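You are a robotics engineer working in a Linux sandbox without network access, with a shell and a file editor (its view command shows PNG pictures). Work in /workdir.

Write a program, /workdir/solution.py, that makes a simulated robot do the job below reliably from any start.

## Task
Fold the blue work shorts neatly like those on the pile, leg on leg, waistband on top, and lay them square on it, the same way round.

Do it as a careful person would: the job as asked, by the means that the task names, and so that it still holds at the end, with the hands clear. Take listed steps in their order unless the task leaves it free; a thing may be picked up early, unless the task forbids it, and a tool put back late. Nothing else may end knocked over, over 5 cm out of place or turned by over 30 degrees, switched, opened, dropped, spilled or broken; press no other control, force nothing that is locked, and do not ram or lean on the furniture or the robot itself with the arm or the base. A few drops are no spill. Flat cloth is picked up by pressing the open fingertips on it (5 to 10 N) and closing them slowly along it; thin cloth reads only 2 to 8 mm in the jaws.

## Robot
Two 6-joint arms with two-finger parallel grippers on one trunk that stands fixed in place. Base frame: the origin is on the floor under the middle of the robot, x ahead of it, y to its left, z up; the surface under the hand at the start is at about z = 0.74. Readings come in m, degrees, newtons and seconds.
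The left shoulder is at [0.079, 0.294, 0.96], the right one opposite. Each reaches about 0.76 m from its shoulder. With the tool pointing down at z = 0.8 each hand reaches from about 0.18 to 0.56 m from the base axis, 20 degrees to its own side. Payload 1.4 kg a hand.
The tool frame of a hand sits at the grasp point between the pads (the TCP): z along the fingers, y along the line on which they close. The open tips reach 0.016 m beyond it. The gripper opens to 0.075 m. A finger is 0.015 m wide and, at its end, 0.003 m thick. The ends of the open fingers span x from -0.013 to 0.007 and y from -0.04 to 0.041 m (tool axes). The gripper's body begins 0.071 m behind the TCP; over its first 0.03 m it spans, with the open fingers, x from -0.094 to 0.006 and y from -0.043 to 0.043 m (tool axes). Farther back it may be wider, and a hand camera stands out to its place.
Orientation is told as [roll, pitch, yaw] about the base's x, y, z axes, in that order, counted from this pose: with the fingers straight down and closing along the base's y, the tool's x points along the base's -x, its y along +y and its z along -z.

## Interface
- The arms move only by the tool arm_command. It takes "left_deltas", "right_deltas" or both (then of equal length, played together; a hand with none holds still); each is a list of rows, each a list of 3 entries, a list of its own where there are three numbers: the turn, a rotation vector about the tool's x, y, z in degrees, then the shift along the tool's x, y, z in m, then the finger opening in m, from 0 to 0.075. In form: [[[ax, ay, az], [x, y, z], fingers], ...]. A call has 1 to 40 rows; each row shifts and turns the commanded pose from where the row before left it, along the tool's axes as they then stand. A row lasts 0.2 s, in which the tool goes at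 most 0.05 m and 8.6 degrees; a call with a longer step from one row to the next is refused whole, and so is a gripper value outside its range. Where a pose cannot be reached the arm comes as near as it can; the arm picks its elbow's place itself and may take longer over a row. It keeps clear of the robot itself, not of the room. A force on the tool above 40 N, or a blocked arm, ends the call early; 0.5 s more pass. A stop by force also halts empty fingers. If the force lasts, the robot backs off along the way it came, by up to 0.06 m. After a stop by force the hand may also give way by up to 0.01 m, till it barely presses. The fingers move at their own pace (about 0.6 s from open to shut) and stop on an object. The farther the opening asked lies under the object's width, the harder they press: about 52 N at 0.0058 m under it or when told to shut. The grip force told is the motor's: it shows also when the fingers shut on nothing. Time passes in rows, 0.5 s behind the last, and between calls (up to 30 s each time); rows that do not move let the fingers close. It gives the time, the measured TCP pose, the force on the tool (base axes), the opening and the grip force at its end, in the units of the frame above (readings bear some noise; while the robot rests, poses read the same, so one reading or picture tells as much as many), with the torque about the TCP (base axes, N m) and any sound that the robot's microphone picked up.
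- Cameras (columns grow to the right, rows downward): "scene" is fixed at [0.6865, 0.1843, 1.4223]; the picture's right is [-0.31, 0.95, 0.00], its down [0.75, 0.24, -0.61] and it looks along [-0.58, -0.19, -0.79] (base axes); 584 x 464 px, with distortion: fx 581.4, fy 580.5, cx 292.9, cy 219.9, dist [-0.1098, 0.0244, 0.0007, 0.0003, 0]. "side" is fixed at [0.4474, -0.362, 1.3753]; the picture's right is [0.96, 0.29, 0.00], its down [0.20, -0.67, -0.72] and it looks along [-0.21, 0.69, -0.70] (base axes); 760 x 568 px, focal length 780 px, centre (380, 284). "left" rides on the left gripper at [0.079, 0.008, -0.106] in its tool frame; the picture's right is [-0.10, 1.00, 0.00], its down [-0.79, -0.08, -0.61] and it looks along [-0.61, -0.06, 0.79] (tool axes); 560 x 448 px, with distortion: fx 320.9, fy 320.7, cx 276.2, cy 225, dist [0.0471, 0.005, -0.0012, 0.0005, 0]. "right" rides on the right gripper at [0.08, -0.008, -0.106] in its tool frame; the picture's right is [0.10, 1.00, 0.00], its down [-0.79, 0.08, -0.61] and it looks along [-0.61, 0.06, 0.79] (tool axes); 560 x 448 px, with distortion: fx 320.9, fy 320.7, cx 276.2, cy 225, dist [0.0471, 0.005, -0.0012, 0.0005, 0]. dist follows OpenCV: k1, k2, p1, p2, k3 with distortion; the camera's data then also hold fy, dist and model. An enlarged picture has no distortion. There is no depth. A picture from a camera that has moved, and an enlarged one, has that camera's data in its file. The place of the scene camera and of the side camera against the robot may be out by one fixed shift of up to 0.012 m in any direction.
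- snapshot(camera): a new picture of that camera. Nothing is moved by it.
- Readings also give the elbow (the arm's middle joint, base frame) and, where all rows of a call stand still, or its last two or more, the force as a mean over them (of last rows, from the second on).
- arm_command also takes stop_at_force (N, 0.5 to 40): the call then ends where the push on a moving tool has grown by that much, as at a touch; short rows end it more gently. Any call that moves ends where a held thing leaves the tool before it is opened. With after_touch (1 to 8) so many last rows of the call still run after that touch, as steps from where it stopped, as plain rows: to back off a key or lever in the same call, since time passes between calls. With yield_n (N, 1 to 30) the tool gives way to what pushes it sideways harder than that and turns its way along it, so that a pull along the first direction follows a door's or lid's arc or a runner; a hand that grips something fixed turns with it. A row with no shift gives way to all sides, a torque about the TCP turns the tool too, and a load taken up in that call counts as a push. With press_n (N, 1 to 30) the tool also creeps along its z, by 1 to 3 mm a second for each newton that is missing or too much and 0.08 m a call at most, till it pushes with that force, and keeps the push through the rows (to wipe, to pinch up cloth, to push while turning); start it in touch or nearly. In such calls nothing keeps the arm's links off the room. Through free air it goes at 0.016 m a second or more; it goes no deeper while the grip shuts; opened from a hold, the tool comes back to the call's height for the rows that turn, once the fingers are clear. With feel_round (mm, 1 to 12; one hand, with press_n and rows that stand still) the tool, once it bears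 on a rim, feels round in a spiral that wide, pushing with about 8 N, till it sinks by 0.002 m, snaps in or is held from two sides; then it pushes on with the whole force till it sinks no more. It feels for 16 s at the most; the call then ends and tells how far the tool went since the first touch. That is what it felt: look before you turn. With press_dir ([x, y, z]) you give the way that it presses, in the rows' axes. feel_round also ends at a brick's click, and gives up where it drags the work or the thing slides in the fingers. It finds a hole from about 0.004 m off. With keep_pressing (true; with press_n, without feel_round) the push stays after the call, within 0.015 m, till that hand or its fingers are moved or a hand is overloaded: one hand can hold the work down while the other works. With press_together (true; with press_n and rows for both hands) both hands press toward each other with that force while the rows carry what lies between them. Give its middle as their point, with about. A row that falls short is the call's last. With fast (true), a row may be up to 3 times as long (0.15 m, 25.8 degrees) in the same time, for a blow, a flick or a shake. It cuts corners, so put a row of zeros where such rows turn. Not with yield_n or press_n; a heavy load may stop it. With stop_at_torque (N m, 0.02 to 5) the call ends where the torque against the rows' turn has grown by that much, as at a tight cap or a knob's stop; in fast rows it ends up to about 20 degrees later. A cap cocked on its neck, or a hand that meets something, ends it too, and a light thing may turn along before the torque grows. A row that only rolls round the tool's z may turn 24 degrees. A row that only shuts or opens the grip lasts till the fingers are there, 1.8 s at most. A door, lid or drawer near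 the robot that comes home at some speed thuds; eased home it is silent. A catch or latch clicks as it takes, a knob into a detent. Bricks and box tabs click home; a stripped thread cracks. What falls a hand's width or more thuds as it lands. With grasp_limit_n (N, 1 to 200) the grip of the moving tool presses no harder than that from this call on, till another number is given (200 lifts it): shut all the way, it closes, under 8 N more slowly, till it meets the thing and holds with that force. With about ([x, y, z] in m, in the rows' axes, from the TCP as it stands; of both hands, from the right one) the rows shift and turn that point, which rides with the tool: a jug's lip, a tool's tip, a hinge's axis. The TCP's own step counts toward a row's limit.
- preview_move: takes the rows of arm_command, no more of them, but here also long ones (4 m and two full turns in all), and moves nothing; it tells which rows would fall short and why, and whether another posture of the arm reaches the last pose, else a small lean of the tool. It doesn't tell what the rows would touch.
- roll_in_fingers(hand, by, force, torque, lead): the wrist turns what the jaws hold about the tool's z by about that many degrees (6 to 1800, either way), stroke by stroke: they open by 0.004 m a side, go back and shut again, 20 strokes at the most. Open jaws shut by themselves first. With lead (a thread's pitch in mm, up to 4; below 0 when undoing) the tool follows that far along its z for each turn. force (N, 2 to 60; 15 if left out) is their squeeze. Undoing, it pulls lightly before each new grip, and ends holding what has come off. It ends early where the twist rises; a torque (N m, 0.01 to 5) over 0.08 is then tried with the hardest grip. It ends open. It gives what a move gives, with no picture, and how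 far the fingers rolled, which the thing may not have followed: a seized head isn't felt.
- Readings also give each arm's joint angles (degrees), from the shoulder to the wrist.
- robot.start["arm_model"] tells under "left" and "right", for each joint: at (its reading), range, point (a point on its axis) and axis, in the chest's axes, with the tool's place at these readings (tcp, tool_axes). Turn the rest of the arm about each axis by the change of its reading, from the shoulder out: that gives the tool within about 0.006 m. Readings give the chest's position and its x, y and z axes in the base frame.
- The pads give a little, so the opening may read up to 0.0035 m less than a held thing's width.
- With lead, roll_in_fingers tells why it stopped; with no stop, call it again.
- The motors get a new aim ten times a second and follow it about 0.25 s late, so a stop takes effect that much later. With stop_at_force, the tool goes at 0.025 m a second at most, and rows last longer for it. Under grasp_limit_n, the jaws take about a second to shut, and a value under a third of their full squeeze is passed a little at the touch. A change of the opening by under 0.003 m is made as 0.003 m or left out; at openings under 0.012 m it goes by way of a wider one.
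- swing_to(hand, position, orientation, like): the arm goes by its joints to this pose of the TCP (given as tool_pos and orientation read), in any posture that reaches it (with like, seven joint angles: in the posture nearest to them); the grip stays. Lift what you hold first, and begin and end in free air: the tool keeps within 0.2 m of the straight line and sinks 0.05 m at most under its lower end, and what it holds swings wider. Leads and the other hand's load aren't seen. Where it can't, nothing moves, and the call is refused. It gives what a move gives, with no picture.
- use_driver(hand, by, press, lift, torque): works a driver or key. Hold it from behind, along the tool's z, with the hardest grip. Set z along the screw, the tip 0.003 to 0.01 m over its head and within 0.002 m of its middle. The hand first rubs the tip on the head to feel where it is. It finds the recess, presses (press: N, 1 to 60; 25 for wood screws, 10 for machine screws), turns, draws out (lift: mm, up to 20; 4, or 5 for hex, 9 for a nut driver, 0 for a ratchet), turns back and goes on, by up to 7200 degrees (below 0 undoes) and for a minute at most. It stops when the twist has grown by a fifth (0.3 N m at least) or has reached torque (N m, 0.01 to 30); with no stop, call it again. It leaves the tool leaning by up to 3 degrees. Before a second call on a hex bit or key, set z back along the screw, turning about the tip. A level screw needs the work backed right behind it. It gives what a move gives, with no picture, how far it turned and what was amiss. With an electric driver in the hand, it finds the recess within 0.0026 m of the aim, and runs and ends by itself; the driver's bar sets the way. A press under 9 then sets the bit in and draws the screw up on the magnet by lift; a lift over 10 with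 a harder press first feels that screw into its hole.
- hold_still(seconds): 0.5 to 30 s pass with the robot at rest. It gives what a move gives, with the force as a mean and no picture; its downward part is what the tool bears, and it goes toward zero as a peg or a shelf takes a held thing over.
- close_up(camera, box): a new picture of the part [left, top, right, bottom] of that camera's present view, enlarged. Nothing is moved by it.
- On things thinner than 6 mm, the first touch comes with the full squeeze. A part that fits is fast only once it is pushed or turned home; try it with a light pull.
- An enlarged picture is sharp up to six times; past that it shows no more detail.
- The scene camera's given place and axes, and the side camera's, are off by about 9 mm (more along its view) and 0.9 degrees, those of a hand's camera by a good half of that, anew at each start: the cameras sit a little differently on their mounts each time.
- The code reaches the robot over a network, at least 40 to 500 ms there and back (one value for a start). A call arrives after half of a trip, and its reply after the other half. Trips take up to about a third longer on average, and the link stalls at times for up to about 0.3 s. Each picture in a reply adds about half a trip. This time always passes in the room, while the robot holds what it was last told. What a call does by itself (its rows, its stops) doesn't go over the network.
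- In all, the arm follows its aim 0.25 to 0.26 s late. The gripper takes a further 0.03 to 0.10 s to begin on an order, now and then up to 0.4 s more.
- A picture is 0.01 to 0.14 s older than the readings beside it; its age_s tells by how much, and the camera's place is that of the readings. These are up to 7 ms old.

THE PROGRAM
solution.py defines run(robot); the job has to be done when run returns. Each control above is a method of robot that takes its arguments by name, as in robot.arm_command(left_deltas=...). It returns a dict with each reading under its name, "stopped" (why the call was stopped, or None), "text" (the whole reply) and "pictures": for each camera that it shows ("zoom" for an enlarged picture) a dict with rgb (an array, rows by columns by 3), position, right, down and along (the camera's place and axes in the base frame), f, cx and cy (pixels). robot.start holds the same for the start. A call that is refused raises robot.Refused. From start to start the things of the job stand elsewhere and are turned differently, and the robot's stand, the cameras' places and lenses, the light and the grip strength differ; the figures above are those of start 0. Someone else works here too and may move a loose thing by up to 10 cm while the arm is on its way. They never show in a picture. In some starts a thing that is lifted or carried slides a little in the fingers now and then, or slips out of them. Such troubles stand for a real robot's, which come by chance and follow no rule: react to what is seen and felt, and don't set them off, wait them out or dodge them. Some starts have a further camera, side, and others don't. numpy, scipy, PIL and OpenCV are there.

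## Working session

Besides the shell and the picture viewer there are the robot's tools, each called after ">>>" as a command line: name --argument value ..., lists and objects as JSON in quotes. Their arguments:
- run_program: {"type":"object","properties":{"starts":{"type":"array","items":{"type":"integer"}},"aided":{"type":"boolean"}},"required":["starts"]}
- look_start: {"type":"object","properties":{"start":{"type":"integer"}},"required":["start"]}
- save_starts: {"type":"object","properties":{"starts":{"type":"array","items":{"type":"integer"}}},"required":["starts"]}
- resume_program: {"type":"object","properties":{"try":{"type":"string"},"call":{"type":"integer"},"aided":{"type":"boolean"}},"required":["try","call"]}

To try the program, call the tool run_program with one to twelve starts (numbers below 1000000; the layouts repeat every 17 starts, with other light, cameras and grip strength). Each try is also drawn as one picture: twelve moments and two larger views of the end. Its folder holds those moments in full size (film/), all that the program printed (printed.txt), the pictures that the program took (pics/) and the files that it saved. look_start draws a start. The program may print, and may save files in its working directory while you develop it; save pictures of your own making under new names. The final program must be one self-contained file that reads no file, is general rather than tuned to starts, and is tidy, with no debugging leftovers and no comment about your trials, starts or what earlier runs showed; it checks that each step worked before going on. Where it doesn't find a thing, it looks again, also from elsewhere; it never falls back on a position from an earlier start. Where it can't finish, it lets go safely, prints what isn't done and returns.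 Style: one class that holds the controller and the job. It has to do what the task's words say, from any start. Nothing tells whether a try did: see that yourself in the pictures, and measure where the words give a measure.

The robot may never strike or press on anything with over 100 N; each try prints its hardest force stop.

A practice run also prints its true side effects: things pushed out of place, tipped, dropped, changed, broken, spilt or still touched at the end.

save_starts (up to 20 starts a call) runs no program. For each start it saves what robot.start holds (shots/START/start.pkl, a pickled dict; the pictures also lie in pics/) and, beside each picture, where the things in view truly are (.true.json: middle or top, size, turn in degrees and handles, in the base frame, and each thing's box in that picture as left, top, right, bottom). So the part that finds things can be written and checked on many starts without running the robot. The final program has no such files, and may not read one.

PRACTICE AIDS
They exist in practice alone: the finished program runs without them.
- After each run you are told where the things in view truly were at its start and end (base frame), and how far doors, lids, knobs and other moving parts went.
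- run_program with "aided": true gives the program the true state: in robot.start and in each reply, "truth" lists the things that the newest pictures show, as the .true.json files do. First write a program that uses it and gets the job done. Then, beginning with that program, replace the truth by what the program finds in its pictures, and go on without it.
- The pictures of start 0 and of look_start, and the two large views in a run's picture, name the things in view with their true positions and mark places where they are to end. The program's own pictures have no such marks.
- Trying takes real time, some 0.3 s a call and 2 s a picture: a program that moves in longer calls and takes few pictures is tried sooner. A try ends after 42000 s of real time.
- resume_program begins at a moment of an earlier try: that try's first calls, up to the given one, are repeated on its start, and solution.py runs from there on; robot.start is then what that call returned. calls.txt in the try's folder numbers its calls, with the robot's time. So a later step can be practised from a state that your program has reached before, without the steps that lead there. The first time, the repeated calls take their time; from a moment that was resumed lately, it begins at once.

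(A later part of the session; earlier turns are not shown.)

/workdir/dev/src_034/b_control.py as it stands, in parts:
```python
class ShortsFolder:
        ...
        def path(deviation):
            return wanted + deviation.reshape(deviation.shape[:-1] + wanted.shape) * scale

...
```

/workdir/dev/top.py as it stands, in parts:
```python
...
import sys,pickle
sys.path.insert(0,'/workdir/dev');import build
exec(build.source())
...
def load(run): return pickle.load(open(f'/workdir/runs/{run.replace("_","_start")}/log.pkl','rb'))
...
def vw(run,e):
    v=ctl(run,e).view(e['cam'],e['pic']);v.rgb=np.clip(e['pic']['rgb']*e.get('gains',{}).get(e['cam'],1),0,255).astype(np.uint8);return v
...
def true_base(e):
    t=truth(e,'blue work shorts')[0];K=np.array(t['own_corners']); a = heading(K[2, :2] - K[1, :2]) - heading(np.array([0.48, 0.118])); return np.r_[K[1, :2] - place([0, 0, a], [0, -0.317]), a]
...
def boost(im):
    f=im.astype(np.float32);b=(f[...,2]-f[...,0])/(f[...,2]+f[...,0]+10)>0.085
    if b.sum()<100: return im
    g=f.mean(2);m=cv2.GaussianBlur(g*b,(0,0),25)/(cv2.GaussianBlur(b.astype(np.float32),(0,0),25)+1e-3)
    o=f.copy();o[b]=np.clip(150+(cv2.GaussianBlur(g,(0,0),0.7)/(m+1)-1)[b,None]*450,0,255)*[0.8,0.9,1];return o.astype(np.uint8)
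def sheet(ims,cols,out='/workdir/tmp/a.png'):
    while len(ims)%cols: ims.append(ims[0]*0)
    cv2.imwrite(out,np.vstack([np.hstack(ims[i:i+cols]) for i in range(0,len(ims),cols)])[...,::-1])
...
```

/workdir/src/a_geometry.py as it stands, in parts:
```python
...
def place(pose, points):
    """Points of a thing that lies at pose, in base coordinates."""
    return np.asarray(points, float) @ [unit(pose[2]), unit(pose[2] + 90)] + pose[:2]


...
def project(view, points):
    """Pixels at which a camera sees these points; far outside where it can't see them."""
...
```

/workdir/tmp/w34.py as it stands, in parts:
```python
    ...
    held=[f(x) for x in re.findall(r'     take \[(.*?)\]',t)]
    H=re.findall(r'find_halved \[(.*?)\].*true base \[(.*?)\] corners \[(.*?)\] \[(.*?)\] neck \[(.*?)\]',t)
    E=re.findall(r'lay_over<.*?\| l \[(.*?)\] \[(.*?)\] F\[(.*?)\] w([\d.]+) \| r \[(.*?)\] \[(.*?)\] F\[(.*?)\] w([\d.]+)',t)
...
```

>>> run_program --starts '[252,222,250,234,244,242,246,240,241,247,249,253]' --aided true

```text
start 252: the program ran to its end; ended at 250 s after 159 calls; force stops 0; side effects: none; picture: runs/035_start252/film.png
truly, at the start (base frame, m): blue work shorts middle [0.433, -0.06, 0.743], its own corners (two of the hem, then the upper outer ends) [[0.195, 0.257, 0.746], [0.195, -0.377, 0.746], [0.675, -0.258, 0.747], [0.674, 0.135, 0.751]], the middle of its top edge [0.675, -0.06, 0.742], 100% lying open; yellow duster middle [0.342, 0.408, 0.756], its own corners [[0.371, 0.38, 0.743], [0.343, 0.274, 0.741], [0.268, 0.426, 0.766], [0.403, 0.507, 0.741]], 28% lying open
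truly, at the end (base frame, m): blue work shorts middle [0.366, -0.524, 0.781], its own corners (two of the hem, then the upper outer ends) [[0.413, -0.689, 0.773], [0.442, -0.712, 0.769], [0.535, -0.569, 0.777], [0.517, -0.564, 0.798]], the middle of its top edge [0.513, -0.378, 0.787], 33% lying open; folded blue shorts middle [0.382, -0.551, 0.764], turned -85.0 degrees; folded blue shorts middle [0.387, -0.545, 0.748], turned -87.0 degrees; yellow duster middle [0.342, 0.408, 0.756], its own corners [[0.371, 0.38, 0.743], [0.343, 0.274, 0.741], [0.268, 0.426, 0.766], [0.403, 0.507, 0.741]], 28% lying open; red sealant bottle middle [0.203, 0.594, 0.775], turned 22.0 degrees; purple threadlocker bottle middle [0.203, 0.652, 0.775], turned 22.0 degrees; black caddy middle [0.385, 0.71, 0.753], turned 0.0 degrees
{} t=250 hems [ 158 -299] [ 185 -324] waist [ 290 -190] [ 272 -183] neck [285   2] box [20  6] [   8 -267] [ 185 -324] [285   2] top 0.805

start 222: the program ran to its end; ended at 263 s after 149 calls; force stops 0; side effects: none; picture: runs/035_start222/film.png
truly, at the start (base frame, m): blue work shorts middle [0.433, -0.11, 0.743], its own corners (two of the hem, then the upper outer ends) [[0.195, 0.207, 0.746], [0.195, -0.427, 0.746], [0.675, -0.308, 0.747], [0.674, 0.085, 0.751]], the middle of its top edge [0.675, -0.11, 0.742], 100% lying open; yellow duster middle [0.342, 0.358, 0.756], its own corners [[0.371, 0.33, 0.743], [0.343, 0.224, 0.741], [0.268, 0.376, 0.766], [0.403, 0.457, 0.741]], 28% lying open; folded blue shorts middle [0.328, -0.615, 0.764], turned -89.0 degrees; folded blue shorts middle [0.333, -0.609, 0.748], turned -91.0 degrees
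truly, at the end (base frame, m): blue work shorts middle [0.308, -0.592, 0.781], its own corners (two of the hem, then the upper outer ends) [[0.375, -0.744, 0.774], [0.388, -0.775, 0.774], [0.465, -0.652, 0.778], [0.45, -0.638, 0.802]], the middle of its top edge [0.456, -0.459, 0.787], 32% lying open; folded blue shorts middle [0.328, -0.615, 0.764], turned -89.0 degrees; yellow duster middle [0.342, 0.358, 0.756], its own corners [[0.371, 0.33, 0.743], [0.343, 0.224, 0.741], [0.268, 0.376, 0.766], [0.403, 0.457, 0.741]], 28% lying open; folded blue shorts middle [0.333, -0.609, 0.748], turned -91.0 degrees
{} t=262 hems [ 184 -288] [ 196 -320] waist [ 275 -198] [ 261 -184] neck [270  -5] box [ 3 -6] [   0 -281] [ 196 -320] [270  -5] top 0.804

start 250: the program ran to its end; ended at 243 s after 149 calls; force stops 0; side effects: none; picture: runs/035_start250/film.png
truly, at the start (base frame, m): blue work shorts middle [0.433, -0.06, 0.743], its own corners (two of the hem, then the upper outer ends) [[0.195, 0.257, 0.746], [0.195, -0.377, 0.746], [0.675, -0.258, 0.747], [0.674, 0.135, 0.751]], the middle of its top edge [0.675, -0.06, 0.742], 100% lying open; yellow duster middle [0.342, 0.408, 0.756], its own corners [[0.371, 0.38, 0.743], [0.343, 0.274, 0.741], [0.268, 0.426, 0.766], [0.403, 0.507, 0.741]], 28% lying open
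truly, at the end (base frame, m): blue work shorts middle [0.313, -0.54, 0.781], its own corners (two of the hem, then the upper outer ends) [[0.368, -0.701, 0.773], [0.4, -0.72, 0.773], [0.473, -0.589, 0.779], [0.457, -0.585, 0.8]], the middle of its top edge [0.458, -0.398, 0.786], 32% lying open; folded blue shorts middle [0.331, -0.569, 0.764], turned -86.0 degrees; yellow duster middle [0.342, 0.408, 0.756], its own corners [[0.371, 0.38, 0.743], [0.343, 0.274, 0.741], [0.268, 0.426, 0.766], [0.403, 0.507, 0.741]], 28% lying open; folded blue shorts middle [0.336, -0.563, 0.748], turned -89.0 degrees; red sealant bottle middle [0.203, 0.594, 0.775], turned 22.0 degrees; black caddy middle [0.385, 0.71, 0.753], turned 0.0 degrees; purple threadlocker bottle middle [0.203, 0.652, 0.775], turned 22.0 degrees
{} t=243 hems [ 167 -293] [ 197 -314] waist [ 279 -188] [ 264 -183] neck [278   3] box [23 12] [   2 -263] [ 197 -314] [278   3] top 0.803

start 234: the program ran to its end; ended at 263 s after 170 calls; force stops 0; side effects: none; picture: runs/035_start234/film.png
truly, at the start (base frame, m): blue work shorts middle [0.483, -0.11, 0.743], its own corners (two of the hem, then the upper outer ends) [[0.245, 0.207, 0.746], [0.245, -0.427, 0.746], [0.725, -0.308, 0.747], [0.724, 0.085, 0.751]], the middle of its top edge [0.725, -0.11, 0.742], 100% lying open; yellow duster middle [0.392, 0.358, 0.756], its own corners [[0.421, 0.33, 0.743], [0.393, 0.224, 0.741], [0.318, 0.376, 0.766], [0.453, 0.457, 0.741]], 28% lying open; folded blue shorts middle [0.425, -0.615, 0.764], turned -86.0 degrees; folded blue shorts middle [0.43, -0.609, 0.748], turned -89.0 degrees
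truly, at the end (base frame, m): blue work shorts middle [0.414, -0.593, 0.781], its own corners (two of the hem, then the upper outer ends) [[0.477, -0.724, 0.781], [0.507, -0.763, 0.768], [0.558, -0.658, 0.775], [0.558, -0.634, 0.801]], the middle of its top edge [0.551, -0.46, 0.777], 31% lying open; yellow duster middle [0.392, 0.358, 0.756], its own corners [[0.421, 0.33, 0.743], [0.393, 0.224, 0.741], [0.318, 0.376, 0.766], [0.453, 0.457, 0.741]], 28% lying open; folded blue shorts middle [0.425, -0.615, 0.764], turned -86.0 degrees; folded blue shorts middle [0.43, -0.609, 0.748], turned -89.0 degrees; black caddy middle [0.435, 0.66, 0.753], turned 0.0 degrees; yellow oil bottle middle [0.253, 0.66, 0.779], turned 22.0 degrees
{} t=263 hems [ 183 -271] [ 210 -312] waist [ 269 -211] [ 270 -187] neck [276 -13] box [19  0] [   2 -267] [ 210 -312] [276 -12] top 0.801

start 244: the program ran to its end; ended at 301 s after 184 calls; force stops 0; side effects: none; picture: runs/035_start244/film.png
truly, at the start (base frame, m): blue work shorts middle [0.533, 0.09, 0.743], its own corners (two of the hem, then the upper outer ends) [[0.295, 0.407, 0.746], [0.295, -0.227, 0.746], [0.775, -0.108, 0.747], [0.774, 0.285, 0.751]], the middle of its top edge [0.775, 0.09, 0.742], 100% lying open; yellow duster middle [0.442, 0.558, 0.756], its own corners [[0.471, 0.53, 0.743], [0.443, 0.424, 0.741], [0.368, 0.576, 0.766], [0.503, 0.657, 0.741]], 28% lying open; folded blue shorts middle [0.426, -0.422, 0.764], turned -90.0 degrees; folded blue shorts middle [0.431, -0.416, 0.748], turned -93.0 degrees
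truly, at the end (base frame, m): blue work shorts middle [0.421, -0.395, 0.782], its own corners (two of the hem, then the upper outer ends) [[0.435, -0.547, 0.773], [0.494, -0.59, 0.765], [0.585, -0.463, 0.763], [0.579, -0.422, 0.808]], the middle of its top edge [0.576, -0.265, 0.771], 34% lying open; folded blue shorts middle [0.425, -0.422, 0.764], turned -91.0 degrees; folded blue shorts middle [0.432, -0.416, 0.748], turned -93.0 degrees; yellow duster middle [0.442, 0.558, 0.756], its own corners [[0.471, 0.53, 0.743], [0.443, 0.424, 0.741], [0.368, 0.576, 0.766], [0.503, 0.657, 0.741]], 28% lying open
Not done, from this step on: folding them across and laying them square on the pile (the shorts stick out 0.028 m over the pile).
{} t=301 hems [ 151 -283] [ 211 -325] waist [ 300 -197] [ 293 -156] neck [287   1] box [  3 -10] [  22 -277] [ 211 -325] [290   8] top 0.811

start 242: the program ran to its end; ended at 244 s after 145 calls; force stops 0; side effects: none; picture: runs/035_start242/film.png
truly, at the start (base frame, m): blue work shorts middle [0.433, -0.11, 0.743], its own corners (two of the hem, then the upper outer ends) [[0.195, 0.207, 0.746], [0.195, -0.427, 0.746], [0.675, -0.308, 0.747], [0.674, 0.085, 0.751]], the middle of its top edge [0.675, -0.11, 0.742], 100% lying open; yellow duster middle [0.342, 0.358, 0.756], its own corners [[0.371, 0.33, 0.743], [0.343, 0.224, 0.741], [0.267, 0.376, 0.766], [0.403, 0.457, 0.741]], 28% lying open; folded blue shorts middle [0.406, -0.617, 0.764], turned -92.0 degrees; folded blue shorts middle [0.412, -0.611, 0.748], turned -94.0 degrees
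truly, at the end (base frame, m): blue work shorts middle [0.397, -0.592, 0.781], its own corners (two of the hem, then the upper outer ends) [[0.42, -0.716, 0.773], [0.463, -0.778, 0.767], [0.542, -0.662, 0.775], [0.53, -0.652, 0.8]], the middle of its top edge [0.548, -0.469, 0.787], 31% lying open; folded blue shorts middle [0.406, -0.617, 0.764], turned -92.0 degrees; yellow duster middle [0.342, 0.358, 0.756], its own corners [[0.371, 0.33, 0.743], [0.343, 0.224, 0.741], [0.267, 0.376, 0.766], [0.403, 0.457, 0.741]], 28% lying open; folded blue shorts middle [0.411, -0.611, 0.748], turned -94.0 degrees; red sealant bottle middle [0.203, 0.544, 0.775], turned 22.0 degrees; black caddy middle [0.385, 0.66, 0.753], turned 0.0 degrees; purple threadlocker bottle middle [0.203, 0.602, 0.775], turned 22.0 degrees; yellow oil bottle middle [0.203, 0.66, 0.779], turned 22.0 degrees
{} t=244 hems [ 156 -257] [ 202 -317] waist [ 276 -199] [ 264 -189] neck [276  -6] box [   0 -258] [ 202 -317] [276  -6] [23  6] top 0.803

start 246: the program ran to its end; ended at 268 s after 188 calls; force stops 0; side effects: none; picture: runs/035_start246/film.png
truly, at the start (base frame, m): blue work shorts middle [0.433, 0.04, 0.743], its own corners (two of the hem, then the upper outer ends) [[0.195, 0.357, 0.746], [0.195, -0.277, 0.746], [0.675, -0.158, 0.747], [0.674, 0.235, 0.751]], the middle of its top edge [0.675, 0.04, 0.742], 100% lying open; yellow duster middle [0.342, 0.508, 0.756], its own corners [[0.371, 0.48, 0.743], [0.343, 0.374, 0.741], [0.268, 0.526, 0.766], [0.403, 0.607, 0.741]], 28% lying open; folded blue shorts middle [0.416, -0.457, 0.764], turned -93.0 degrees; folded blue shorts middle [0.422, -0.451, 0.748], turned -95.0 degrees
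truly, at the end (base frame, m): blue work shorts middle [0.405, -0.436, 0.781], its own corners (two of the hem, then the upper outer ends) [[0.436, -0.615, 0.772], [0.476, -0.622, 0.77], [0.553, -0.499, 0.777], [0.547, -0.491, 0.803]], the middle of its top edge [0.56, -0.309, 0.787], 32% lying open; folded blue shorts middle [0.415, -0.457, 0.764], turned -93.0 degrees; folded blue shorts middle [0.422, -0.451, 0.748], turned -95.0 degrees; yellow duster middle [0.342, 0.508, 0.756], its own corners [[0.371, 0.48, 0.743], [0.343, 0.374, 0.741], [0.268, 0.526, 0.766], [0.403, 0.607, 0.741]], 28% lying open
{} t=268 hems [ 168 -315] [ 209 -320] waist [ 279 -193] [ 273 -186] neck [276  -3] box [  14 -283] [ 209 -320] [276  -3] [21  4] top 0.804

start 240: the program ran to its end; ended at 246 s after 148 calls; force stops 0; side effects: none; picture: runs/035_start240/film.png
truly, at the start (base frame, m): blue work shorts middle [0.433, -0.01, 0.743], its own corners (two of the hem, then the upper outer ends) [[0.195, 0.307, 0.746], [0.195, -0.327, 0.746], [0.675, -0.208, 0.747], [0.674, 0.185, 0.751]], the middle of its top edge [0.675, -0.01, 0.742], 100% lying open; yellow duster middle [0.342, 0.458, 0.756], its own corners [[0.371, 0.43, 0.743], [0.343, 0.324, 0.741], [0.268, 0.476, 0.766], [0.403, 0.557, 0.741]], 28% lying open; folded blue shorts middle [0.365, -0.507, 0.764], turned -89.0 degrees; folded blue shorts middle [0.37, -0.5, 0.748], turned -92.0 degrees
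truly, at the end (base frame, m): blue work shorts middle [0.346, -0.483, 0.781], its own corners (two of the hem, then the upper outer ends) [[0.386, -0.662, 0.773], [0.415, -0.667, 0.773], [0.509, -0.541, 0.78], [0.495, -0.525, 0.8]], the middle of its top edge [0.503, -0.346, 0.781], 33% lying open; folded blue shorts middle [0.365, -0.507, 0.764], turned -89.0 degrees; folded blue shorts middle [0.37, -0.5, 0.748], turned -92.0 degrees; yellow duster middle [0.342, 0.458, 0.756], its own corners [[0.371, 0.43, 0.743], [0.343, 0.324, 0.741], [0.268, 0.476, 0.766], [0.403, 0.557, 0.741]], 28% lying open
{} t=245 hems [ 157 -314] [ 186 -319] waist [ 282 -195] [ 269 -179] neck [280   0] box [10 -1] [  -1 -271] [ 186 -319] [280   0] top 0.803

start 241: the program ran to its end; ended at 271 s after 157 calls; force stops 0; side effects: none; picture: runs/035_start241/film.png
truly, at the start (base frame, m): blue work shorts middle [0.433, -0.01, 0.743], its own corners (two of the hem, then the upper outer ends) [[0.195, 0.307, 0.746], [0.195, -0.327, 0.746], [0.675, -0.208, 0.747], [0.674, 0.185, 0.751]], the middle of its top edge [0.675, -0.01, 0.742], 100% lying open; folded blue shorts middle [0.329, -0.509, 0.764], turned -86.0 degrees; folded blue shorts middle [0.334, -0.503, 0.748], turned -89.0 degrees; yellow duster middle [0.342, 0.458, 0.756], its own corners [[0.371, 0.43, 0.743], [0.343, 0.324, 0.741], [0.268, 0.476, 0.766], [0.403, 0.557, 0.741]], 28% lying open
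truly, at the end (base frame, m): blue work shorts middle [0.31, -0.485, 0.781], its own corners (two of the hem, then the upper outer ends) [[0.37, -0.644, 0.774], [0.39, -0.667, 0.772], [0.473, -0.532, 0.784], [0.458, -0.52, 0.803]], the middle of its top edge [0.455, -0.341, 0.781], 32% lying open; folded blue shorts middle [0.329, -0.509, 0.764], turned -86.0 degrees; folded blue shorts middle [0.334, -0.503, 0.748], turned -89.0 degrees; yellow duster middle [0.342, 0.458, 0.756], its own corners [[0.371, 0.43, 0.743], [0.343, 0.324, 0.741], [0.268, 0.476, 0.766], [0.403, 0.557, 0.741]], 28% lying open; red sealant bottle middle [0.203, 0.644, 0.775], turned 22.0 degrees
{} t=270 hems [ 170 -296] [ 189 -320] waist [ 281 -191] [ 267 -178] neck [276   0] box [20 -3] [  19 -284] [ 189 -320] [276   0] top 0.806

start 247: the program ran to its end; ended at 271 s after 156 calls; force stops 0; side effects: none; picture: runs/035_start247/film.png
truly, at the start (base frame, m): blue work shorts middle [0.483, 0.09, 0.743], its own corners (two of the hem, then the upper outer ends) [[0.245, 0.407, 0.746], [0.245, -0.227, 0.746], [0.725, -0.108, 0.747], [0.724, 0.285, 0.751]], the middle of its top edge [0.725, 0.09, 0.742], 100% lying open; yellow duster middle [0.392, 0.558, 0.756], its own corners [[0.421, 0.53, 0.743], [0.393, 0.424, 0.741], [0.318, 0.576, 0.766], [0.453, 0.657, 0.741]], 28% lying open; folded blue shorts middle [0.404, -0.414, 0.764], turned -85.0 degrees; folded blue shorts middle [0.409, -0.408, 0.748], turned -88.0 degrees
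truly, at the end (base frame, m): blue work shorts middle [0.398, -0.395, 0.781], its own corners (two of the hem, then the upper outer ends) [[0.466, -0.554, 0.774], [0.484, -0.572, 0.764], [0.558, -0.447, 0.772], [0.537, -0.425, 0.806]], the middle of its top edge [0.533, -0.251, 0.782], 32% lying open; folded blue shorts middle [0.404, -0.414, 0.764], turned -86.0 degrees; folded blue shorts middle [0.409, -0.408, 0.748], turned -88.0 degrees; yellow duster middle [0.392, 0.558, 0.756], its own corners [[0.421, 0.53, 0.743], [0.393, 0.424, 0.741], [0.318, 0.576, 0.766], [0.453, 0.657, 0.741]], 28% lying open
{} t=270 hems [ 191 -302] [ 208 -322] waist [ 290 -202] [ 271 -179] neck [279  -5] box [19 -7] [   6 -262] [ 208 -322] [279  -5] top 0.806

start 249: the program ran to its end; ended at 207 s after 157 calls; force stops 0; side effects: none; picture: runs/035_start249/film.png
truly, at the start (base frame, m): blue work shorts middle [0.433, -0.01, 0.743], its own corners (two of the hem, then the upper outer ends) [[0.195, 0.307, 0.746], [0.195, -0.327, 0.746], [0.675, -0.208, 0.747], [0.674, 0.185, 0.751]], the middle of its top edge [0.675, -0.01, 0.742], 100% lying open; yellow duster middle [0.342, 0.458, 0.756], its own corners [[0.371, 0.43, 0.743], [0.343, 0.324, 0.741], [0.268, 0.476, 0.766], [0.403, 0.557, 0.741]], 28% lying open; folded blue shorts middle [0.394, -0.508, 0.764], turned -94.0 degrees; folded blue shorts middle [0.4, -0.502, 0.748], turned -97.0 degrees
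truly, at the end (base frame, m): blue work shorts middle [0.379, -0.483, 0.781], its own corners (two of the hem, then the upper outer ends) [[0.381, -0.636, 0.773], [0.417, -0.669, 0.774], [0.526, -0.561, 0.779], [0.522, -0.537, 0.8]], the middle of its top edge [0.542, -0.366, 0.778], 31% lying open; folded blue shorts middle [0.394, -0.508, 0.764], turned -94.0 degrees; yellow duster middle [0.342, 0.458, 0.756], its own corners [[0.371, 0.43, 0.743], [0.343, 0.324, 0.741], [0.268, 0.476, 0.766], [0.403, 0.557, 0.741]], 28% lying open; folded blue shorts middle [0.4, -0.502, 0.748], turned -97.0 degrees
{} t=207 hems [ 135 -287] [ 173 -318] waist [ 274 -202] [ 269 -179] neck [277  -7] box [  18 -282] [ 184 -309] [277  -4] [17  6] top 0.802

start 253: the program ran to its end; ended at 250 s after 164 calls; force stops 0; side effects: none; picture: runs/035_start253/film.png
truly, at the start (base frame, m): blue work shorts middle [0.433, -0.01, 0.743], its own corners (two of the hem, then the upper outer ends) [[0.195, 0.307, 0.746], [0.195, -0.327, 0.746], [0.675, -0.208, 0.747], [0.674, 0.185, 0.751]], the middle of its top edge [0.675, -0.01, 0.742], 100% lying open; folded blue shorts middle [0.33, -0.514, 0.764], turned -93.0 degrees; folded blue shorts middle [0.336, -0.509, 0.748], turned -96.0 degrees; yellow duster middle [0.342, 0.458, 0.756], its own corners [[0.371, 0.43, 0.743], [0.343, 0.324, 0.741], [0.268, 0.476, 0.766], [0.403, 0.557, 0.741]], 28% lying open
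truly, at the end (base frame, m): blue work shorts middle [0.316, -0.491, 0.781], its own corners (two of the hem, then the upper outer ends) [[0.334, -0.667, 0.773], [0.387, -0.667, 0.773], [0.484, -0.538, 0.776], [0.461, -0.553, 0.798]], the middle of its top edge [0.475, -0.364, 0.796], 33% lying open; folded blue shorts middle [0.33, -0.514, 0.764], turned -93.0 degrees; folded blue shorts middle [0.336, -0.509, 0.748], turned -96.0 degrees; yellow duster middle [0.342, 0.458, 0.756], its own corners [[0.371, 0.43, 0.743], [0.343, 0.324, 0.741], [0.268, 0.476, 0.766], [0.403, 0.557, 0.741]], 28% lying open; red sealant bottle middle [0.203, 0.644, 0.775], turned 22.0 degrees
{} t=249 hems [ 151 -311] [ 204 -308] waist [ 294 -174] [ 272 -191] neck [276  -1] box [   4 -283] [ 204 -308] [277   4] [17 -1] top 0.801
```

```bash
cd /workdir; for n in 252 222 250 234 244 242 246 240 241 247 249 253; do echo -n "$n relifts $(grep -c 'fit@.*find_base<lay_over' runs/035_start$n/log.txt) "; grep -E "^    stroke|find<find_halved" runs/035_start$n/log.txt | head -4 | sed 's/.*true base/ /; s/corners//; s/neck//' | awk '{printf "%s |", $0}' | sed 's/  */ /g' | sed 's/\[[^]]*\] \[/[/1; s/| \[[^]]*\] \[/| [/g' | cut -c1-260; echo; done; grep -E "overhang|release|landing|take_across|tight" runs/035_start244/log.txt | cut -c1-220;  OMP_NUM_THREADS=1 python3 dev/top.py p 0.0017 6 035 252,222,250,234,244,242,246,240,241,247,249,253 square_up:right:-1; cp tmp/a.png tmp/b.png; OMP_NUM_THREADS=1 python3 dev/top.py h 0.0017 6 035 252,222,250,234,244,242,246,240,241,247,249,253 find_halved:right:1
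```

```text
252 relifts 2  [ 0.043 -0.205] [ 0.472 -0.182] [ 0.48 -0.003] top 0.771 | [ 0.023 -0.31 ] [ 0.471 -0.189] [ 0.478 -0.004] top 0.768 | [ 0.02 -0.311] [ 0.472 -0.189] [ 0.478 -0.004] top 0.768 | [ 0.02 -0.311] [ 0.472 -0.189] [ 0.478 -0.004] top 0.768 |

222 relifts 1  [ 0.056 -0.219] [ 0.47 -0.178] [ 0.48 -0.003] top 0.778 | [ 0.01 -0.305] [ 0.466 -0.182] [ 0.479 -0.003] top 0.774 | [ 0.01 -0.305] [ 0.466 -0.182] [ 0.479 -0.003] top 0.774 | [ 0.01 -0.305] [ 0.466 -0.182] [ 0.479 -0.003] top 0.774 |

250 relifts 1  [ 0.002 -0.233] [ 0.474 -0.176] [ 0.48 -0.002] top 0.773 | [ 0.013 -0.308] [ 0.472 -0.183] [ 0.479 -0.003] top 0.770 | [ 0.012 -0.307] [ 0.472 -0.183] [ 0.479 -0.003] top 0.770 | [ 0.012 -0.307] [ 0.472 -0.183] [ 0.479 -0.003] top 0.770 |

234 relifts 2  [ 0.051 -0.271] [ 0.478 -0.183] [ 0.479 -0.002] top 0.784 | [ 0.021 -0.308] [ 0.476 -0.184] [ 0.478 -0.003] top 0.768 | [ 0.02 -0.307] [ 0.476 -0.184] [ 0.478 -0.003] top 0.768 | [ 0.02 -0.307] [ 0.477 -0.184] [ 0.479 -0.003] top 0.768 |

244 relifts 2  [ 0.042 -0.263] [ 0.475 -0.208] [ 0.477 -0.023] top 0.788 | [ 0.033 -0.277] [ 0.475 -0.211] [ 0.477 -0.023] top 0.786 | [ 0.03 -0.279] [ 0.475 -0.211] [ 0.477 -0.023] top 0.786 | [ 0.03 -0.279] [ 0.475 -0.211] [ 0.477 -0.023] top 0.786 |

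242 relifts 1  [ 0.043 -0.23 ] [ 0.472 -0.185] [ 0.48 -0.002] top 0.775 | [ 0.012 -0.307] [ 0.471 -0.19 ] [ 0.478 -0.004] top 0.771 | [ 0.01 -0.306] [ 0.471 -0.19 ] [ 0.478 -0.004] top 0.771 | [ 0.01 -0.306] [ 0.47 -0.19] [ 0.478 -0.004] top 0.771 |

246 relifts 3  [ 0.035 -0.237] [ 0.472 -0.182] [ 0.479 -0.005] top 0.781 | [ 0.024 -0.313] [ 0.472 -0.199] [ 0.478 -0.011] top 0.770 | [ 0.023 -0.313] [ 0.472 -0.199] [ 0.478 -0.011] top 0.770 | [ 0.023 -0.313] [ 0.472 -0.199] [ 0.478 -0.011] top 0.770 |

240 relifts 1  [ 0.007 -0.222] [ 0.466 -0.179] [ 0.48 -0.003] top 0.778 | [ 0.007 -0.306] [ 0.465 -0.188] [ 0.48 -0.005] top 0.771 | [ 0.007 -0.306] [ 0.465 -0.188] [ 0.48 -0.005] top 0.771 | [ 0.007 -0.306] [ 0.465 -0.188] [ 0.48 -0.005] top 0.771 |

241 relifts 2  [ 0.022 -0.219] [ 0.471 -0.178] [ 0.48 -0.002] top 0.775 | [ 0.02 -0.308] [ 0.467 -0.186] [ 0.479 -0.003] top 0.773 | [ 0.018 -0.307] [ 0.467 -0.186] [ 0.479 -0.003] top 0.773 | [ 0.018 -0.307] [ 0.467 -0.186] [ 0.479 -0.003] top 0.773 |

247 relifts 1  [ 0.016 -0.231] [ 0.464 -0.179] [ 0.475 -0.003] top 0.777 | [ 0.012 -0.313] [ 0.46 -0.191] [ 0.474 -0.005] top 0.774 | [ 0.011 -0.313] [ 0.46 -0.191] [ 0.474 -0.005] top 0.774 | [ 0.011 -0.313] [ 0.46 -0.191] [ 0.474 -0.005] top 0.774 |

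249 relifts 2  [ 0.046 -0.206] [ 0.475 -0.182] [ 0.479 -0.002] top 0.778 | [ 0.024 -0.299] [ 0.473 -0.188] [ 0.478 -0.003] top 0.771 | [ 0.021 -0.306] [ 0.473 -0.188] [ 0.478 -0.003] top 0.771 | [ 0.022 -0.306] [ 0.473 -0.188] [ 0.478 -0.003] top 0.771 |

253 relifts 3  [ 0.038 -0.273] [ 0.47 -0.199] [ 0.48 -0.01] top 0.793 | [ 0.016 -0.311] [ 0.47 -0.204] [ 0.479 -0.013] top 0.769 | [ 0.016 -0.311] [ 0.47 -0.204] [ 0.479 -0.013] top 0.769 | [ 0.016 -0.311] [ 0.47 -0.204] [ 0.479 -0.013] top 0.769 |

#140 take_across<fold_onto_pile t=209 w=3348 | l [0.437 0.111 0.783] [-72.   0.  34.] F[-2.  1.  2.] w0.0748 | r [ 0.517 -0.117  0.788] [-72.  -0.  -1.] F[ 0. -0.  2.] w0.0750 
    fit@144 take_across<fold_onto_pile [ 0.229  0.067 19.799] from [ 0.231  0.066 18.121] seen 0.49 bare 0.14 | true base [ 0.229  0.059 19.718] corners [ 0.03  -0.279] [ 0.475 -0.211] neck [ 0.477 -0.023] top 0.786
#145 touch<take_across t=212 w=3372 | l [0.442 0.105 0.754] [-72.   0.  35.] F[-2.  1.  2.] w0.0748 
#146 touch<take_across t=214 w=3417 | l [0.443 0.104 0.746] [-72.   0.  36.] F[-1.  2.  3.] w0.0748 
#147 touch<take_across t=215 w=3477 | l [0.443 0.102 0.745] [-72.  -0.  36.] F[-2.  3. 10.] w0.0746 
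#148 touch<take_across t=216 w=3515 | r [ 0.514 -0.121  0.754] [-72.   0.  -0.] F[-0.  0.  2.] w0.0750 
#149 touch<take_across t=218 w=3554 | r [ 0.514 -0.121  0.746] [-72.  -0.  -0.] F[2. 0. 5.] w0.0750 
#150 touch<take_across t=219 w=3594 | r [ 0.513 -0.12   0.746] [-72.  -0.  -0.] F[-4. -1.  8.] w0.0750 
#151 gather<take_across t=224 w=3782 | r [ 0.509 -0.116  0.747] [-72.  -1.  -2.] F[2. 0. 3.] w0.0184 stopped in row 11 (right hand): the held thing left the tool; the commanded pose is now the measured one
#152 gather<take_across t=226 w=3854 | r [ 0.51  -0.116  0.746] [-72.  -1.  -2.] F[-5. -2.  9.] w0.0062 
#153 gather<take_across t=237 w=4375 | l [0.44  0.093 0.745] [-73.  -2.  39.] F[-4.  0.  8.] w0.0060 
     take_across [[ 0.212 -0.032] [ 0.21  -0.264]] 
     landing (array([ 0.288, -0.255, -1.525]), 14) [ 0.288 -0.255 -1.525]
    overhang [ 28.  10.   8. -13.] hems [ 151 -283] [ 211 -325] waist [ 300 -197] [ 293 -156] neck [287   1] box [  3 -10] [  22 -277] [ 211 -325] [290   8] top 0.811
    tight put_down<give_up<run [8, 3] -0.001
```

View /workdir/tmp/a.png

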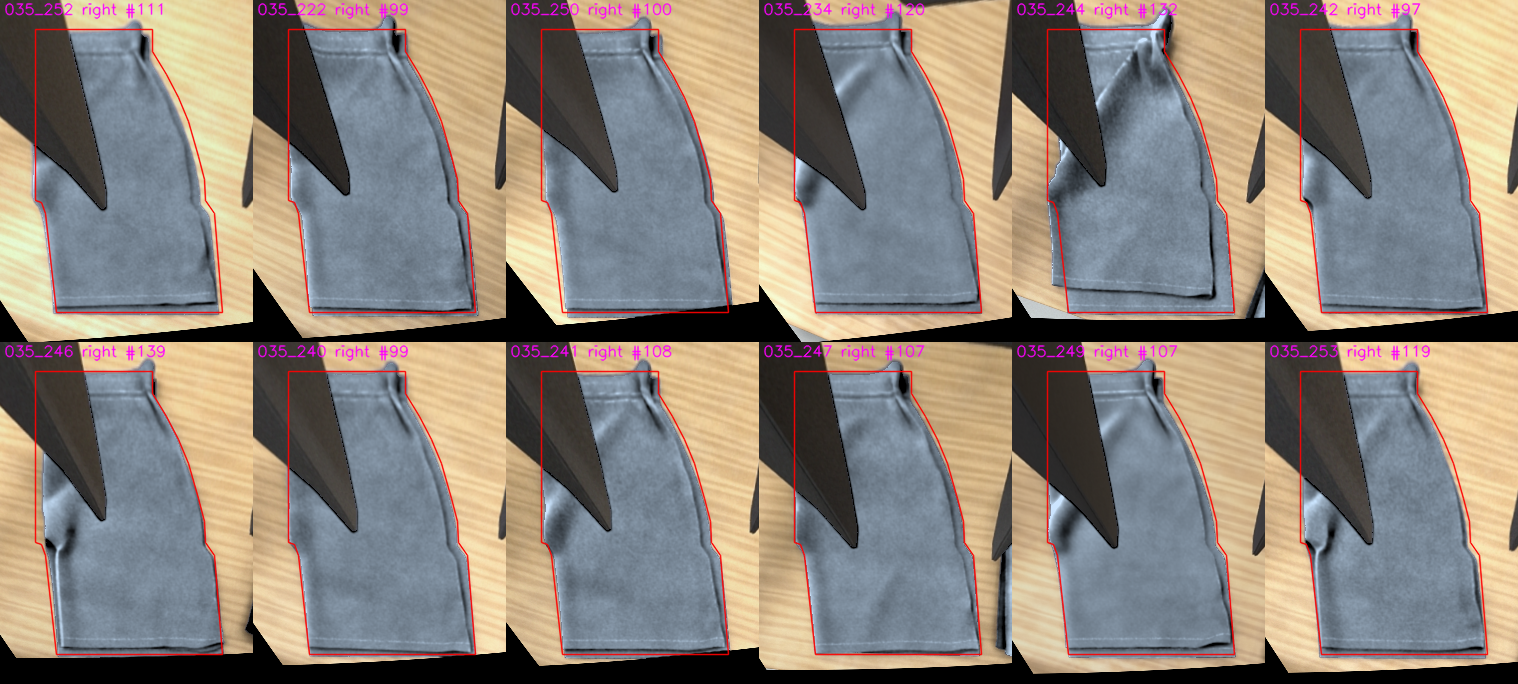

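View /workdir/tmp/b.png

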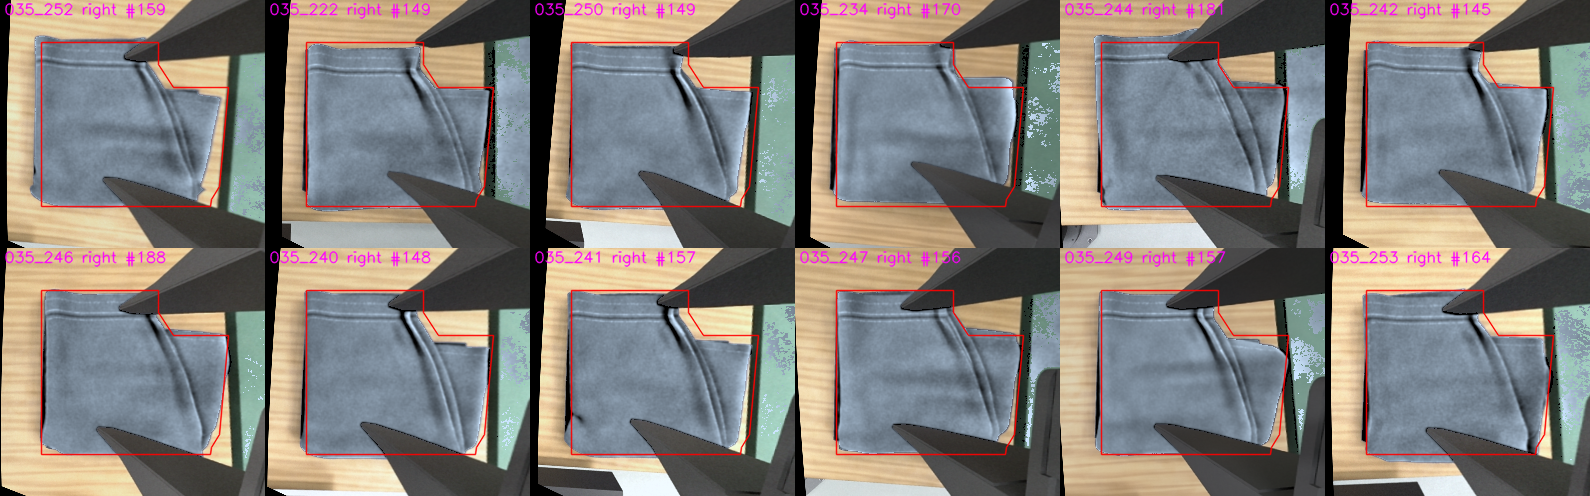

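```bash
cd /workdir; for n in 244 246 253; do echo == $n; grep -E "fit@.*(lag<|find_base)|^     take |lay_over<" runs/035_start$n/log.txt | cut -c1-225 | sed 's/from \[[^]]*\]//; s/  */ /g'; done
```

```text
== 244
 take [0.07 0.301] 
 take [0.436 0.173] 
 fit@71 find_base<fold_leg_on_leg [ 0.221 0.057 20.568] seen 0.95 bare 0.00 | true base [ 0.226 0.057 20.362] corners [0.065 0.204] [0.467 0.156] neck [ 0.48 -0.002] top 0.923
#72 lay_over<fold_leg_on_leg t=107 w=1187 | l [0.658 0.149 0.848] [-3. 11. 49.] F[-4. 1. 1.] w0.0042 | r [ 0.314 -0.01 0.911] [53. 17. 24.] F[-4. -2. -1.] w0.0038 
 fit@76 find_base<lay_over [ 0.222 0.056 20.758] seen 0.77 bare 0.00 | true base [ 0.226 0.057 20.266] corners [ 0.056 -0.093] [ 0.478 -0.059] neck [ 0.479 -0.001] top 0.919
#77 lay_over<fold_leg_on_leg t=112 w=1316 | l [0.693 0.071 0.766] [-21. 14. 52.] F[ 9. -4. -1.] w0.0042 | r [ 0.362 -0.142 0.759] [22. 31. 1.] F[-2. 0. 1.] w0.0036 
 fit@81 lag<lay_over [ 0.224 0.058 19.764] seen 0.57 bare 0.00 | true base [ 0.227 0.059 20.201] corners [ 0.057 -0.231] [ 0.467 -0.126] neck [ 0.477 -0.027] top 0.792
 fit@81 lag<lay_over [ 0.219 0.073 19.728] seen 0.36 bare 0.00 | true base [ 0.227 0.059 20.201] corners [ 0.057 -0.231] [ 0.467 -0.126] neck [ 0.477 -0.027] top 0.792
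#82 lay_over<fold_leg_on_leg t=120 w=1529 | l [0.664 0.144 0.851] [-7. 17. 50.] F[-10. 4. 0.] w0.0040 | r [ 0.316 -0.015 0.916] [52. 17. 22.] F[ 4. 3. -0.] w0.0036 
 fit@86 find_base<lay_over [ 0.223 0.058 20.256] seen 0.76 bare 0.00 | true base [ 0.227 0.059 20.104] corners [ 0.056 -0.1 ] [ 0.481 -0.069] neck [ 0.478 -0.002] top 0.923
#87 lay_over<fold_leg_on_leg t=125 w=1653 | l [0.7 0.062 0.767] [-32. 33. 50.] F[ 0. -2. 2.] w0.0040 | r [ 0.366 -0.147 0.758] [22. 31. 3.] F[-0. 2. 1.] w0.0036 
 fit@91 lag<lay_over [ 0.226 0.059 19.292] seen 0.57 bare 0.00 | true base [ 0.229 0.06 19.718] corners [ 0.058 -0.238] [ 0.464 -0.145] neck [ 0.477 -0.024] top 0.798
 fit@91 lag<lay_over [ 0.229 0.058 18.804] seen 0.25 bare 0.00 | true base [ 0.229 0.06 19.718] corners [ 0.058 -0.238] [ 0.464 -0.145] neck [ 0.477 -0.024] top 0.798
== 246
 take [0.069 0.3 ] 
 take [0.432 0.172] 
 fit@70 find_base<fold_leg_on_leg [ 0.188 0.044 11.879] seen 1.00 bare 0.00 | true base [ 0.189 0.047 11.976] corners [0.06 0.198] [0.458 0.16 ] neck [0.479 0. ] top 0.932
#71 lay_over<fold_leg_on_leg t=87 w=1055 | l [0.629 0.068 0.849] [-9. 11. 42.] F[-5. 3. -0.] w0.0028 | r [ 0.27 -0.038 0.916] [46. 16. 21.] F[4. 3. 0.] w0.0034 
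 fit@75 find_base<lay_over [ 0.187 0.043 12.003] seen 0.82 bare 0.00 | true base [ 0.189 0.047 11.976] corners [ 0.06 -0.093] [ 0.463 -0.056] neck [ 0.48 -0.001] top 0.930
#76 lay_over<fold_leg_on_leg t=91 w=1182 | l [ 0.657 -0.013 0.757] [-10. 12. 48.] F[-11. 3. 5.] w0.0028 | r [ 0.295 -0.171 0.756] [13. 32. 5.] F[2. 2. 5.] w0.0034 
 fit@80 lag<lay_over [ 0.19 0.044 11.323] seen 0.90 bare 0.00 | true base [ 0.191 0.048 11.612] corners [ 0.06 -0.226] [ 0.468 -0.141] neck [ 0.479 -0.001] top 0.780
 fit@80 lag<lay_over [ 0.188 0.056 10.954] seen 1.00 bare 0.00 | true base [ 0.191 0.048 11.612] corners [ 0.06 -0.226] [ 0.468 -0.141] neck [ 0.479 -0.001] top 0.780
#81 lay_over<fold_leg_on_leg t=98 w=1390 | l [0.634 0.061 0.849] [-8. 12. 41.] F[-8. 4. -0.] w0.0028 | r [ 0.268 -0.047 0.912] [44. 17. 15.] F[5. 3. 0.] w0.0034 
 fit@85 find_base<lay_over [ 0.189 0.045 11.599] seen 0.82 bare 0.00 | true base [ 0.191 0.048 11.612] corners [ 0.056 -0.101] [ 0.467 -0.063] neck [ 0.48 -0. ] top 0.927
#86 lay_over<fold_leg_on_leg t=101 w=1491 | l [ 0.655 -0.019 0.759] [-11. 10. 48.] F[-8. 3. 4.] w0.0028 | r [ 0.302 -0.182 0.761] [13. 31. 2.] F[2. 1. 1.] w0.0034 
 fit@90 lag<lay_over [ 0.19 0.044 11.214] seen 0.96 bare 0.00 | true base [ 0.192 0.049 11.402] corners [ 0.064 -0.239] [ 0.465 -0.145] neck [ 0.479 -0.002] top 0.781
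 fit@90 lag<lay_over [0.188 0.058 9.258] seen 1.00 bare 0.00 | true base [ 0.192 0.049 11.402] corners [ 0.064 -0.239] [ 0.465 -0.145] neck [ 0.479 -0.002] top 0.781
#91 lay_over<fold_leg_on_leg t=108 w=1683 | l [0.636 0.058 0.853] [-9. 11. 41.] F[-9. 4. -0.] w0.0028 | r [ 0.27 -0.048 0.922] [44. 17. 17.] F[2. 2. 0.] w0.0034 
 fit@95 find_base<lay_over [ 0.189 0.045 11.496] seen 0.84 bare 0.00 | true base [ 0.192 0.048 11.507] corners [ 0.057 -0.102] [ 0.468 -0.066] neck [ 0.48 -0. ] top 0.937
#96 lay_over<fold_leg_on_leg t=112 w=1800 | l [ 0.658 -0.031 0.759] [-13. 9. 49.] F[-0. -2. 2.] w0.0028 | r [ 0.299 -0.19 0.759] [13. 31. 3.] F[2. 1. 3.] w0.0034 
 fit@100 lag<lay_over [ 0.19 0.045 11.231] seen 0.96 bare 0.00 | true base [ 0.192 0.049 11.402] corners [ 0.06 -0.247] [ 0.466 -0.157] neck [ 0.479 -0.01 ] top 0.781
 fit@100 lag<lay_over [0.189 0.053 8.062] seen 1.00 bare 0.00 | true base [ 0.192 0.049 11.402] corners [ 0.06 -0.247] [ 0.466 -0.157] neck [ 0.479 -0.01 ] top 0.781
== 253
 take [0.082 0.296] 
 take [0.431 0.17 ] 
 fit@49 find_base<fold_leg_on_leg [ 0.193 0.019 14.213] seen 0.93 bare 0.00 | true base [ 0.199 0.017 14.309] corners [0.062 0.218] [0.458 0.159] neck [0.479 0. ] top 0.918
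#50 lay_over<fold_leg_on_leg t=68 w=812 | l [0.632 0.061 0.846] [-9. 9. 43.] F[-3. 0. 2.] w0.0029 | r [ 0.292 -0.053 0.911] [43. 17. 21.] F[3. 2. 1.] w0.0045 
 fit@54 find_base<lay_over [ 0.193 0.019 14.226] seen 0.79 bare 0.00 | true base [ 0.199 0.017 14.309] corners [ 0.067 -0.073] [ 0.46 -0.058] neck [ 0.48 -0.001] top 0.924
#55 lay_over<fold_leg_on_leg t=73 w=941 | l [ 0.659 -0.019 0.759] [-14. 5. 49.] F[-1. -3. 3.] w0.0029 | r [ 0.323 -0.188 0.76 ] [16. 31. 4.] F[1. 1. 4.] w0.0045 
 fit@59 lag<lay_over [ 0.195 0.019 13.89 ] seen 0.60 bare 0.00 | true base [ 0.199 0.017 14.309] corners [ 0.07 -0.201] [ 0.463 -0.142] neck [ 0.48 -0.004] top 0.784
 fit@59 lag<lay_over [ 0.192 0.033 14.57 ] seen 1.00 bare 0.00 | true base [ 0.199 0.017 14.309] corners [ 0.07 -0.201] [ 0.463 -0.142] neck [ 0.48 -0.004] top 0.784
#60 lay_over<fold_leg_on_leg t=80 w=1152 | l [0.637 0.057 0.851] [-9. 8. 44.] F[-7. 4. -0.] w0.0029 | r [ 0.292 -0.061 0.915] [41. 17. 18.] F[1. 1. 1.] w0.0045 
 fit@64 find_base<lay_over [ 0.193 0.02 14.159] seen 0.78 bare 0.00 | true base [ 0.199 0.017 14.309] corners [ 0.065 -0.083] [ 0.467 -0.064] neck [ 0.481 -0.002] top 0.928
#65 lay_over<fold_leg_on_leg t=84 w=1278 | l [ 0.66 -0.027 0.76 ] [-15. 1. 49.] F[-2. -2. 2.] w0.0029 | r [ 0.325 -0.198 0.759] [16. 31. 5.] F[-1. 1. 4.] w0.0045 
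 fit@69 lag<lay_over [ 0.195 0.019 13.974] seen 0.60 bare 0.00 | true base [ 0.199 0.017 14.207] corners [ 0.069 -0.21 ] [ 0.464 -0.149] neck [ 0.48 -0.007] top 0.785
 fit@69 lag<lay_over [ 0.192 0.031 12.837] seen 1.00 bare 0.00 | true base [ 0.199 0.017 14.207] corners [ 0.069 -0.21 ] [ 0.464 -0.149] neck [ 0.48 -0.007] top 0.785
#70 lay_over<fold_leg_on_leg t=91 w=1490 | l [0.636 0.054 0.855] [-9. 7. 45.] F[-8. 3. -1.] w0.0029 | r [ 0.291 -0.066 0.919] [42. 17. 19.] F[3. 2. 0.] w0.0042 
 fit@74 find_base<lay_over [ 0.194 0.02 14.125] seen 0.79 bare 0.00 | true base [ 0.199 0.017 14.207] corners [ 0.064 -0.088] [ 0.464 -0.065] neck [ 0.48 -0.001] top 0.932
#75 lay_over<fold_leg_on_leg t=96 w=1617 | l [ 0.661 -0.034 0.761] [-15. -1. 50.] F[-12. 6. 3.] w0.0029 | r [ 0.327 -0.208 0.76 ] [15. 31. 5.] F[-0. 1. 3.] w0.0042 
 fit@79 lag<lay_over [ 0.195 0.019 13.923] seen 0.61 bare 0.00 | true base [ 0.199 0.017 14.207] corners [ 0.07 -0.22] [ 0.462 -0.154] neck [ 0.479 -0.012] top 0.786
 fit@79 lag<lay_over [ 0.195 0.024 12.908] seen 1.00 bare 0.00 | true base [ 0.199 0.017 14.207] corners [ 0.07 -0.22] [ 0.462 -0.154] neck [ 0.479 -0.012] top 0.786
```

```bash
cd /workdir; cat > tmp/v244.py <<'E'
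import sys
sys.path.insert(0,'/workdir/dev')
from top import *
ims=[]
for run in sys.argv[1].split(','):
    L=load(run)
    E=[e for e in L if e['tag'].startswith(('find_base','lag')) and e['cam'] in sys.argv[2].split(',')]
    for e in E[:int(sys.argv[3])]:
        v=vw(run,e);b=true_base(e);c=project(v,np.c_[place(b,[[0.24,-0.08]]),[0.79]])[0];s=v.lens[0,0]/np.linalg.norm(np.r_[place(b,[0.24,-0.08]),0.79]-v.centre)*0.33
        M=np.array([[250/s,0,250-c[0]*250/s],[0,250/s,200-c[1]*250/s]])
        im=np.ascontiguousarray(boost(cv2.warpAffine(v.rgb,M,(500,400))))
        cv2.putText(im,f"{run} {e['cam']} #{e['n']} {e['tag'][:9]}",(4,14),0,0.5,(255,0,255),1,cv2.LINE_AA);ims.append(im)
sheet(ims,3)
E
OMP_NUM_THREADS=1 python3 tmp/v244.py 035_244,034_244,035_240 side 3
```

```text
(no output)
```

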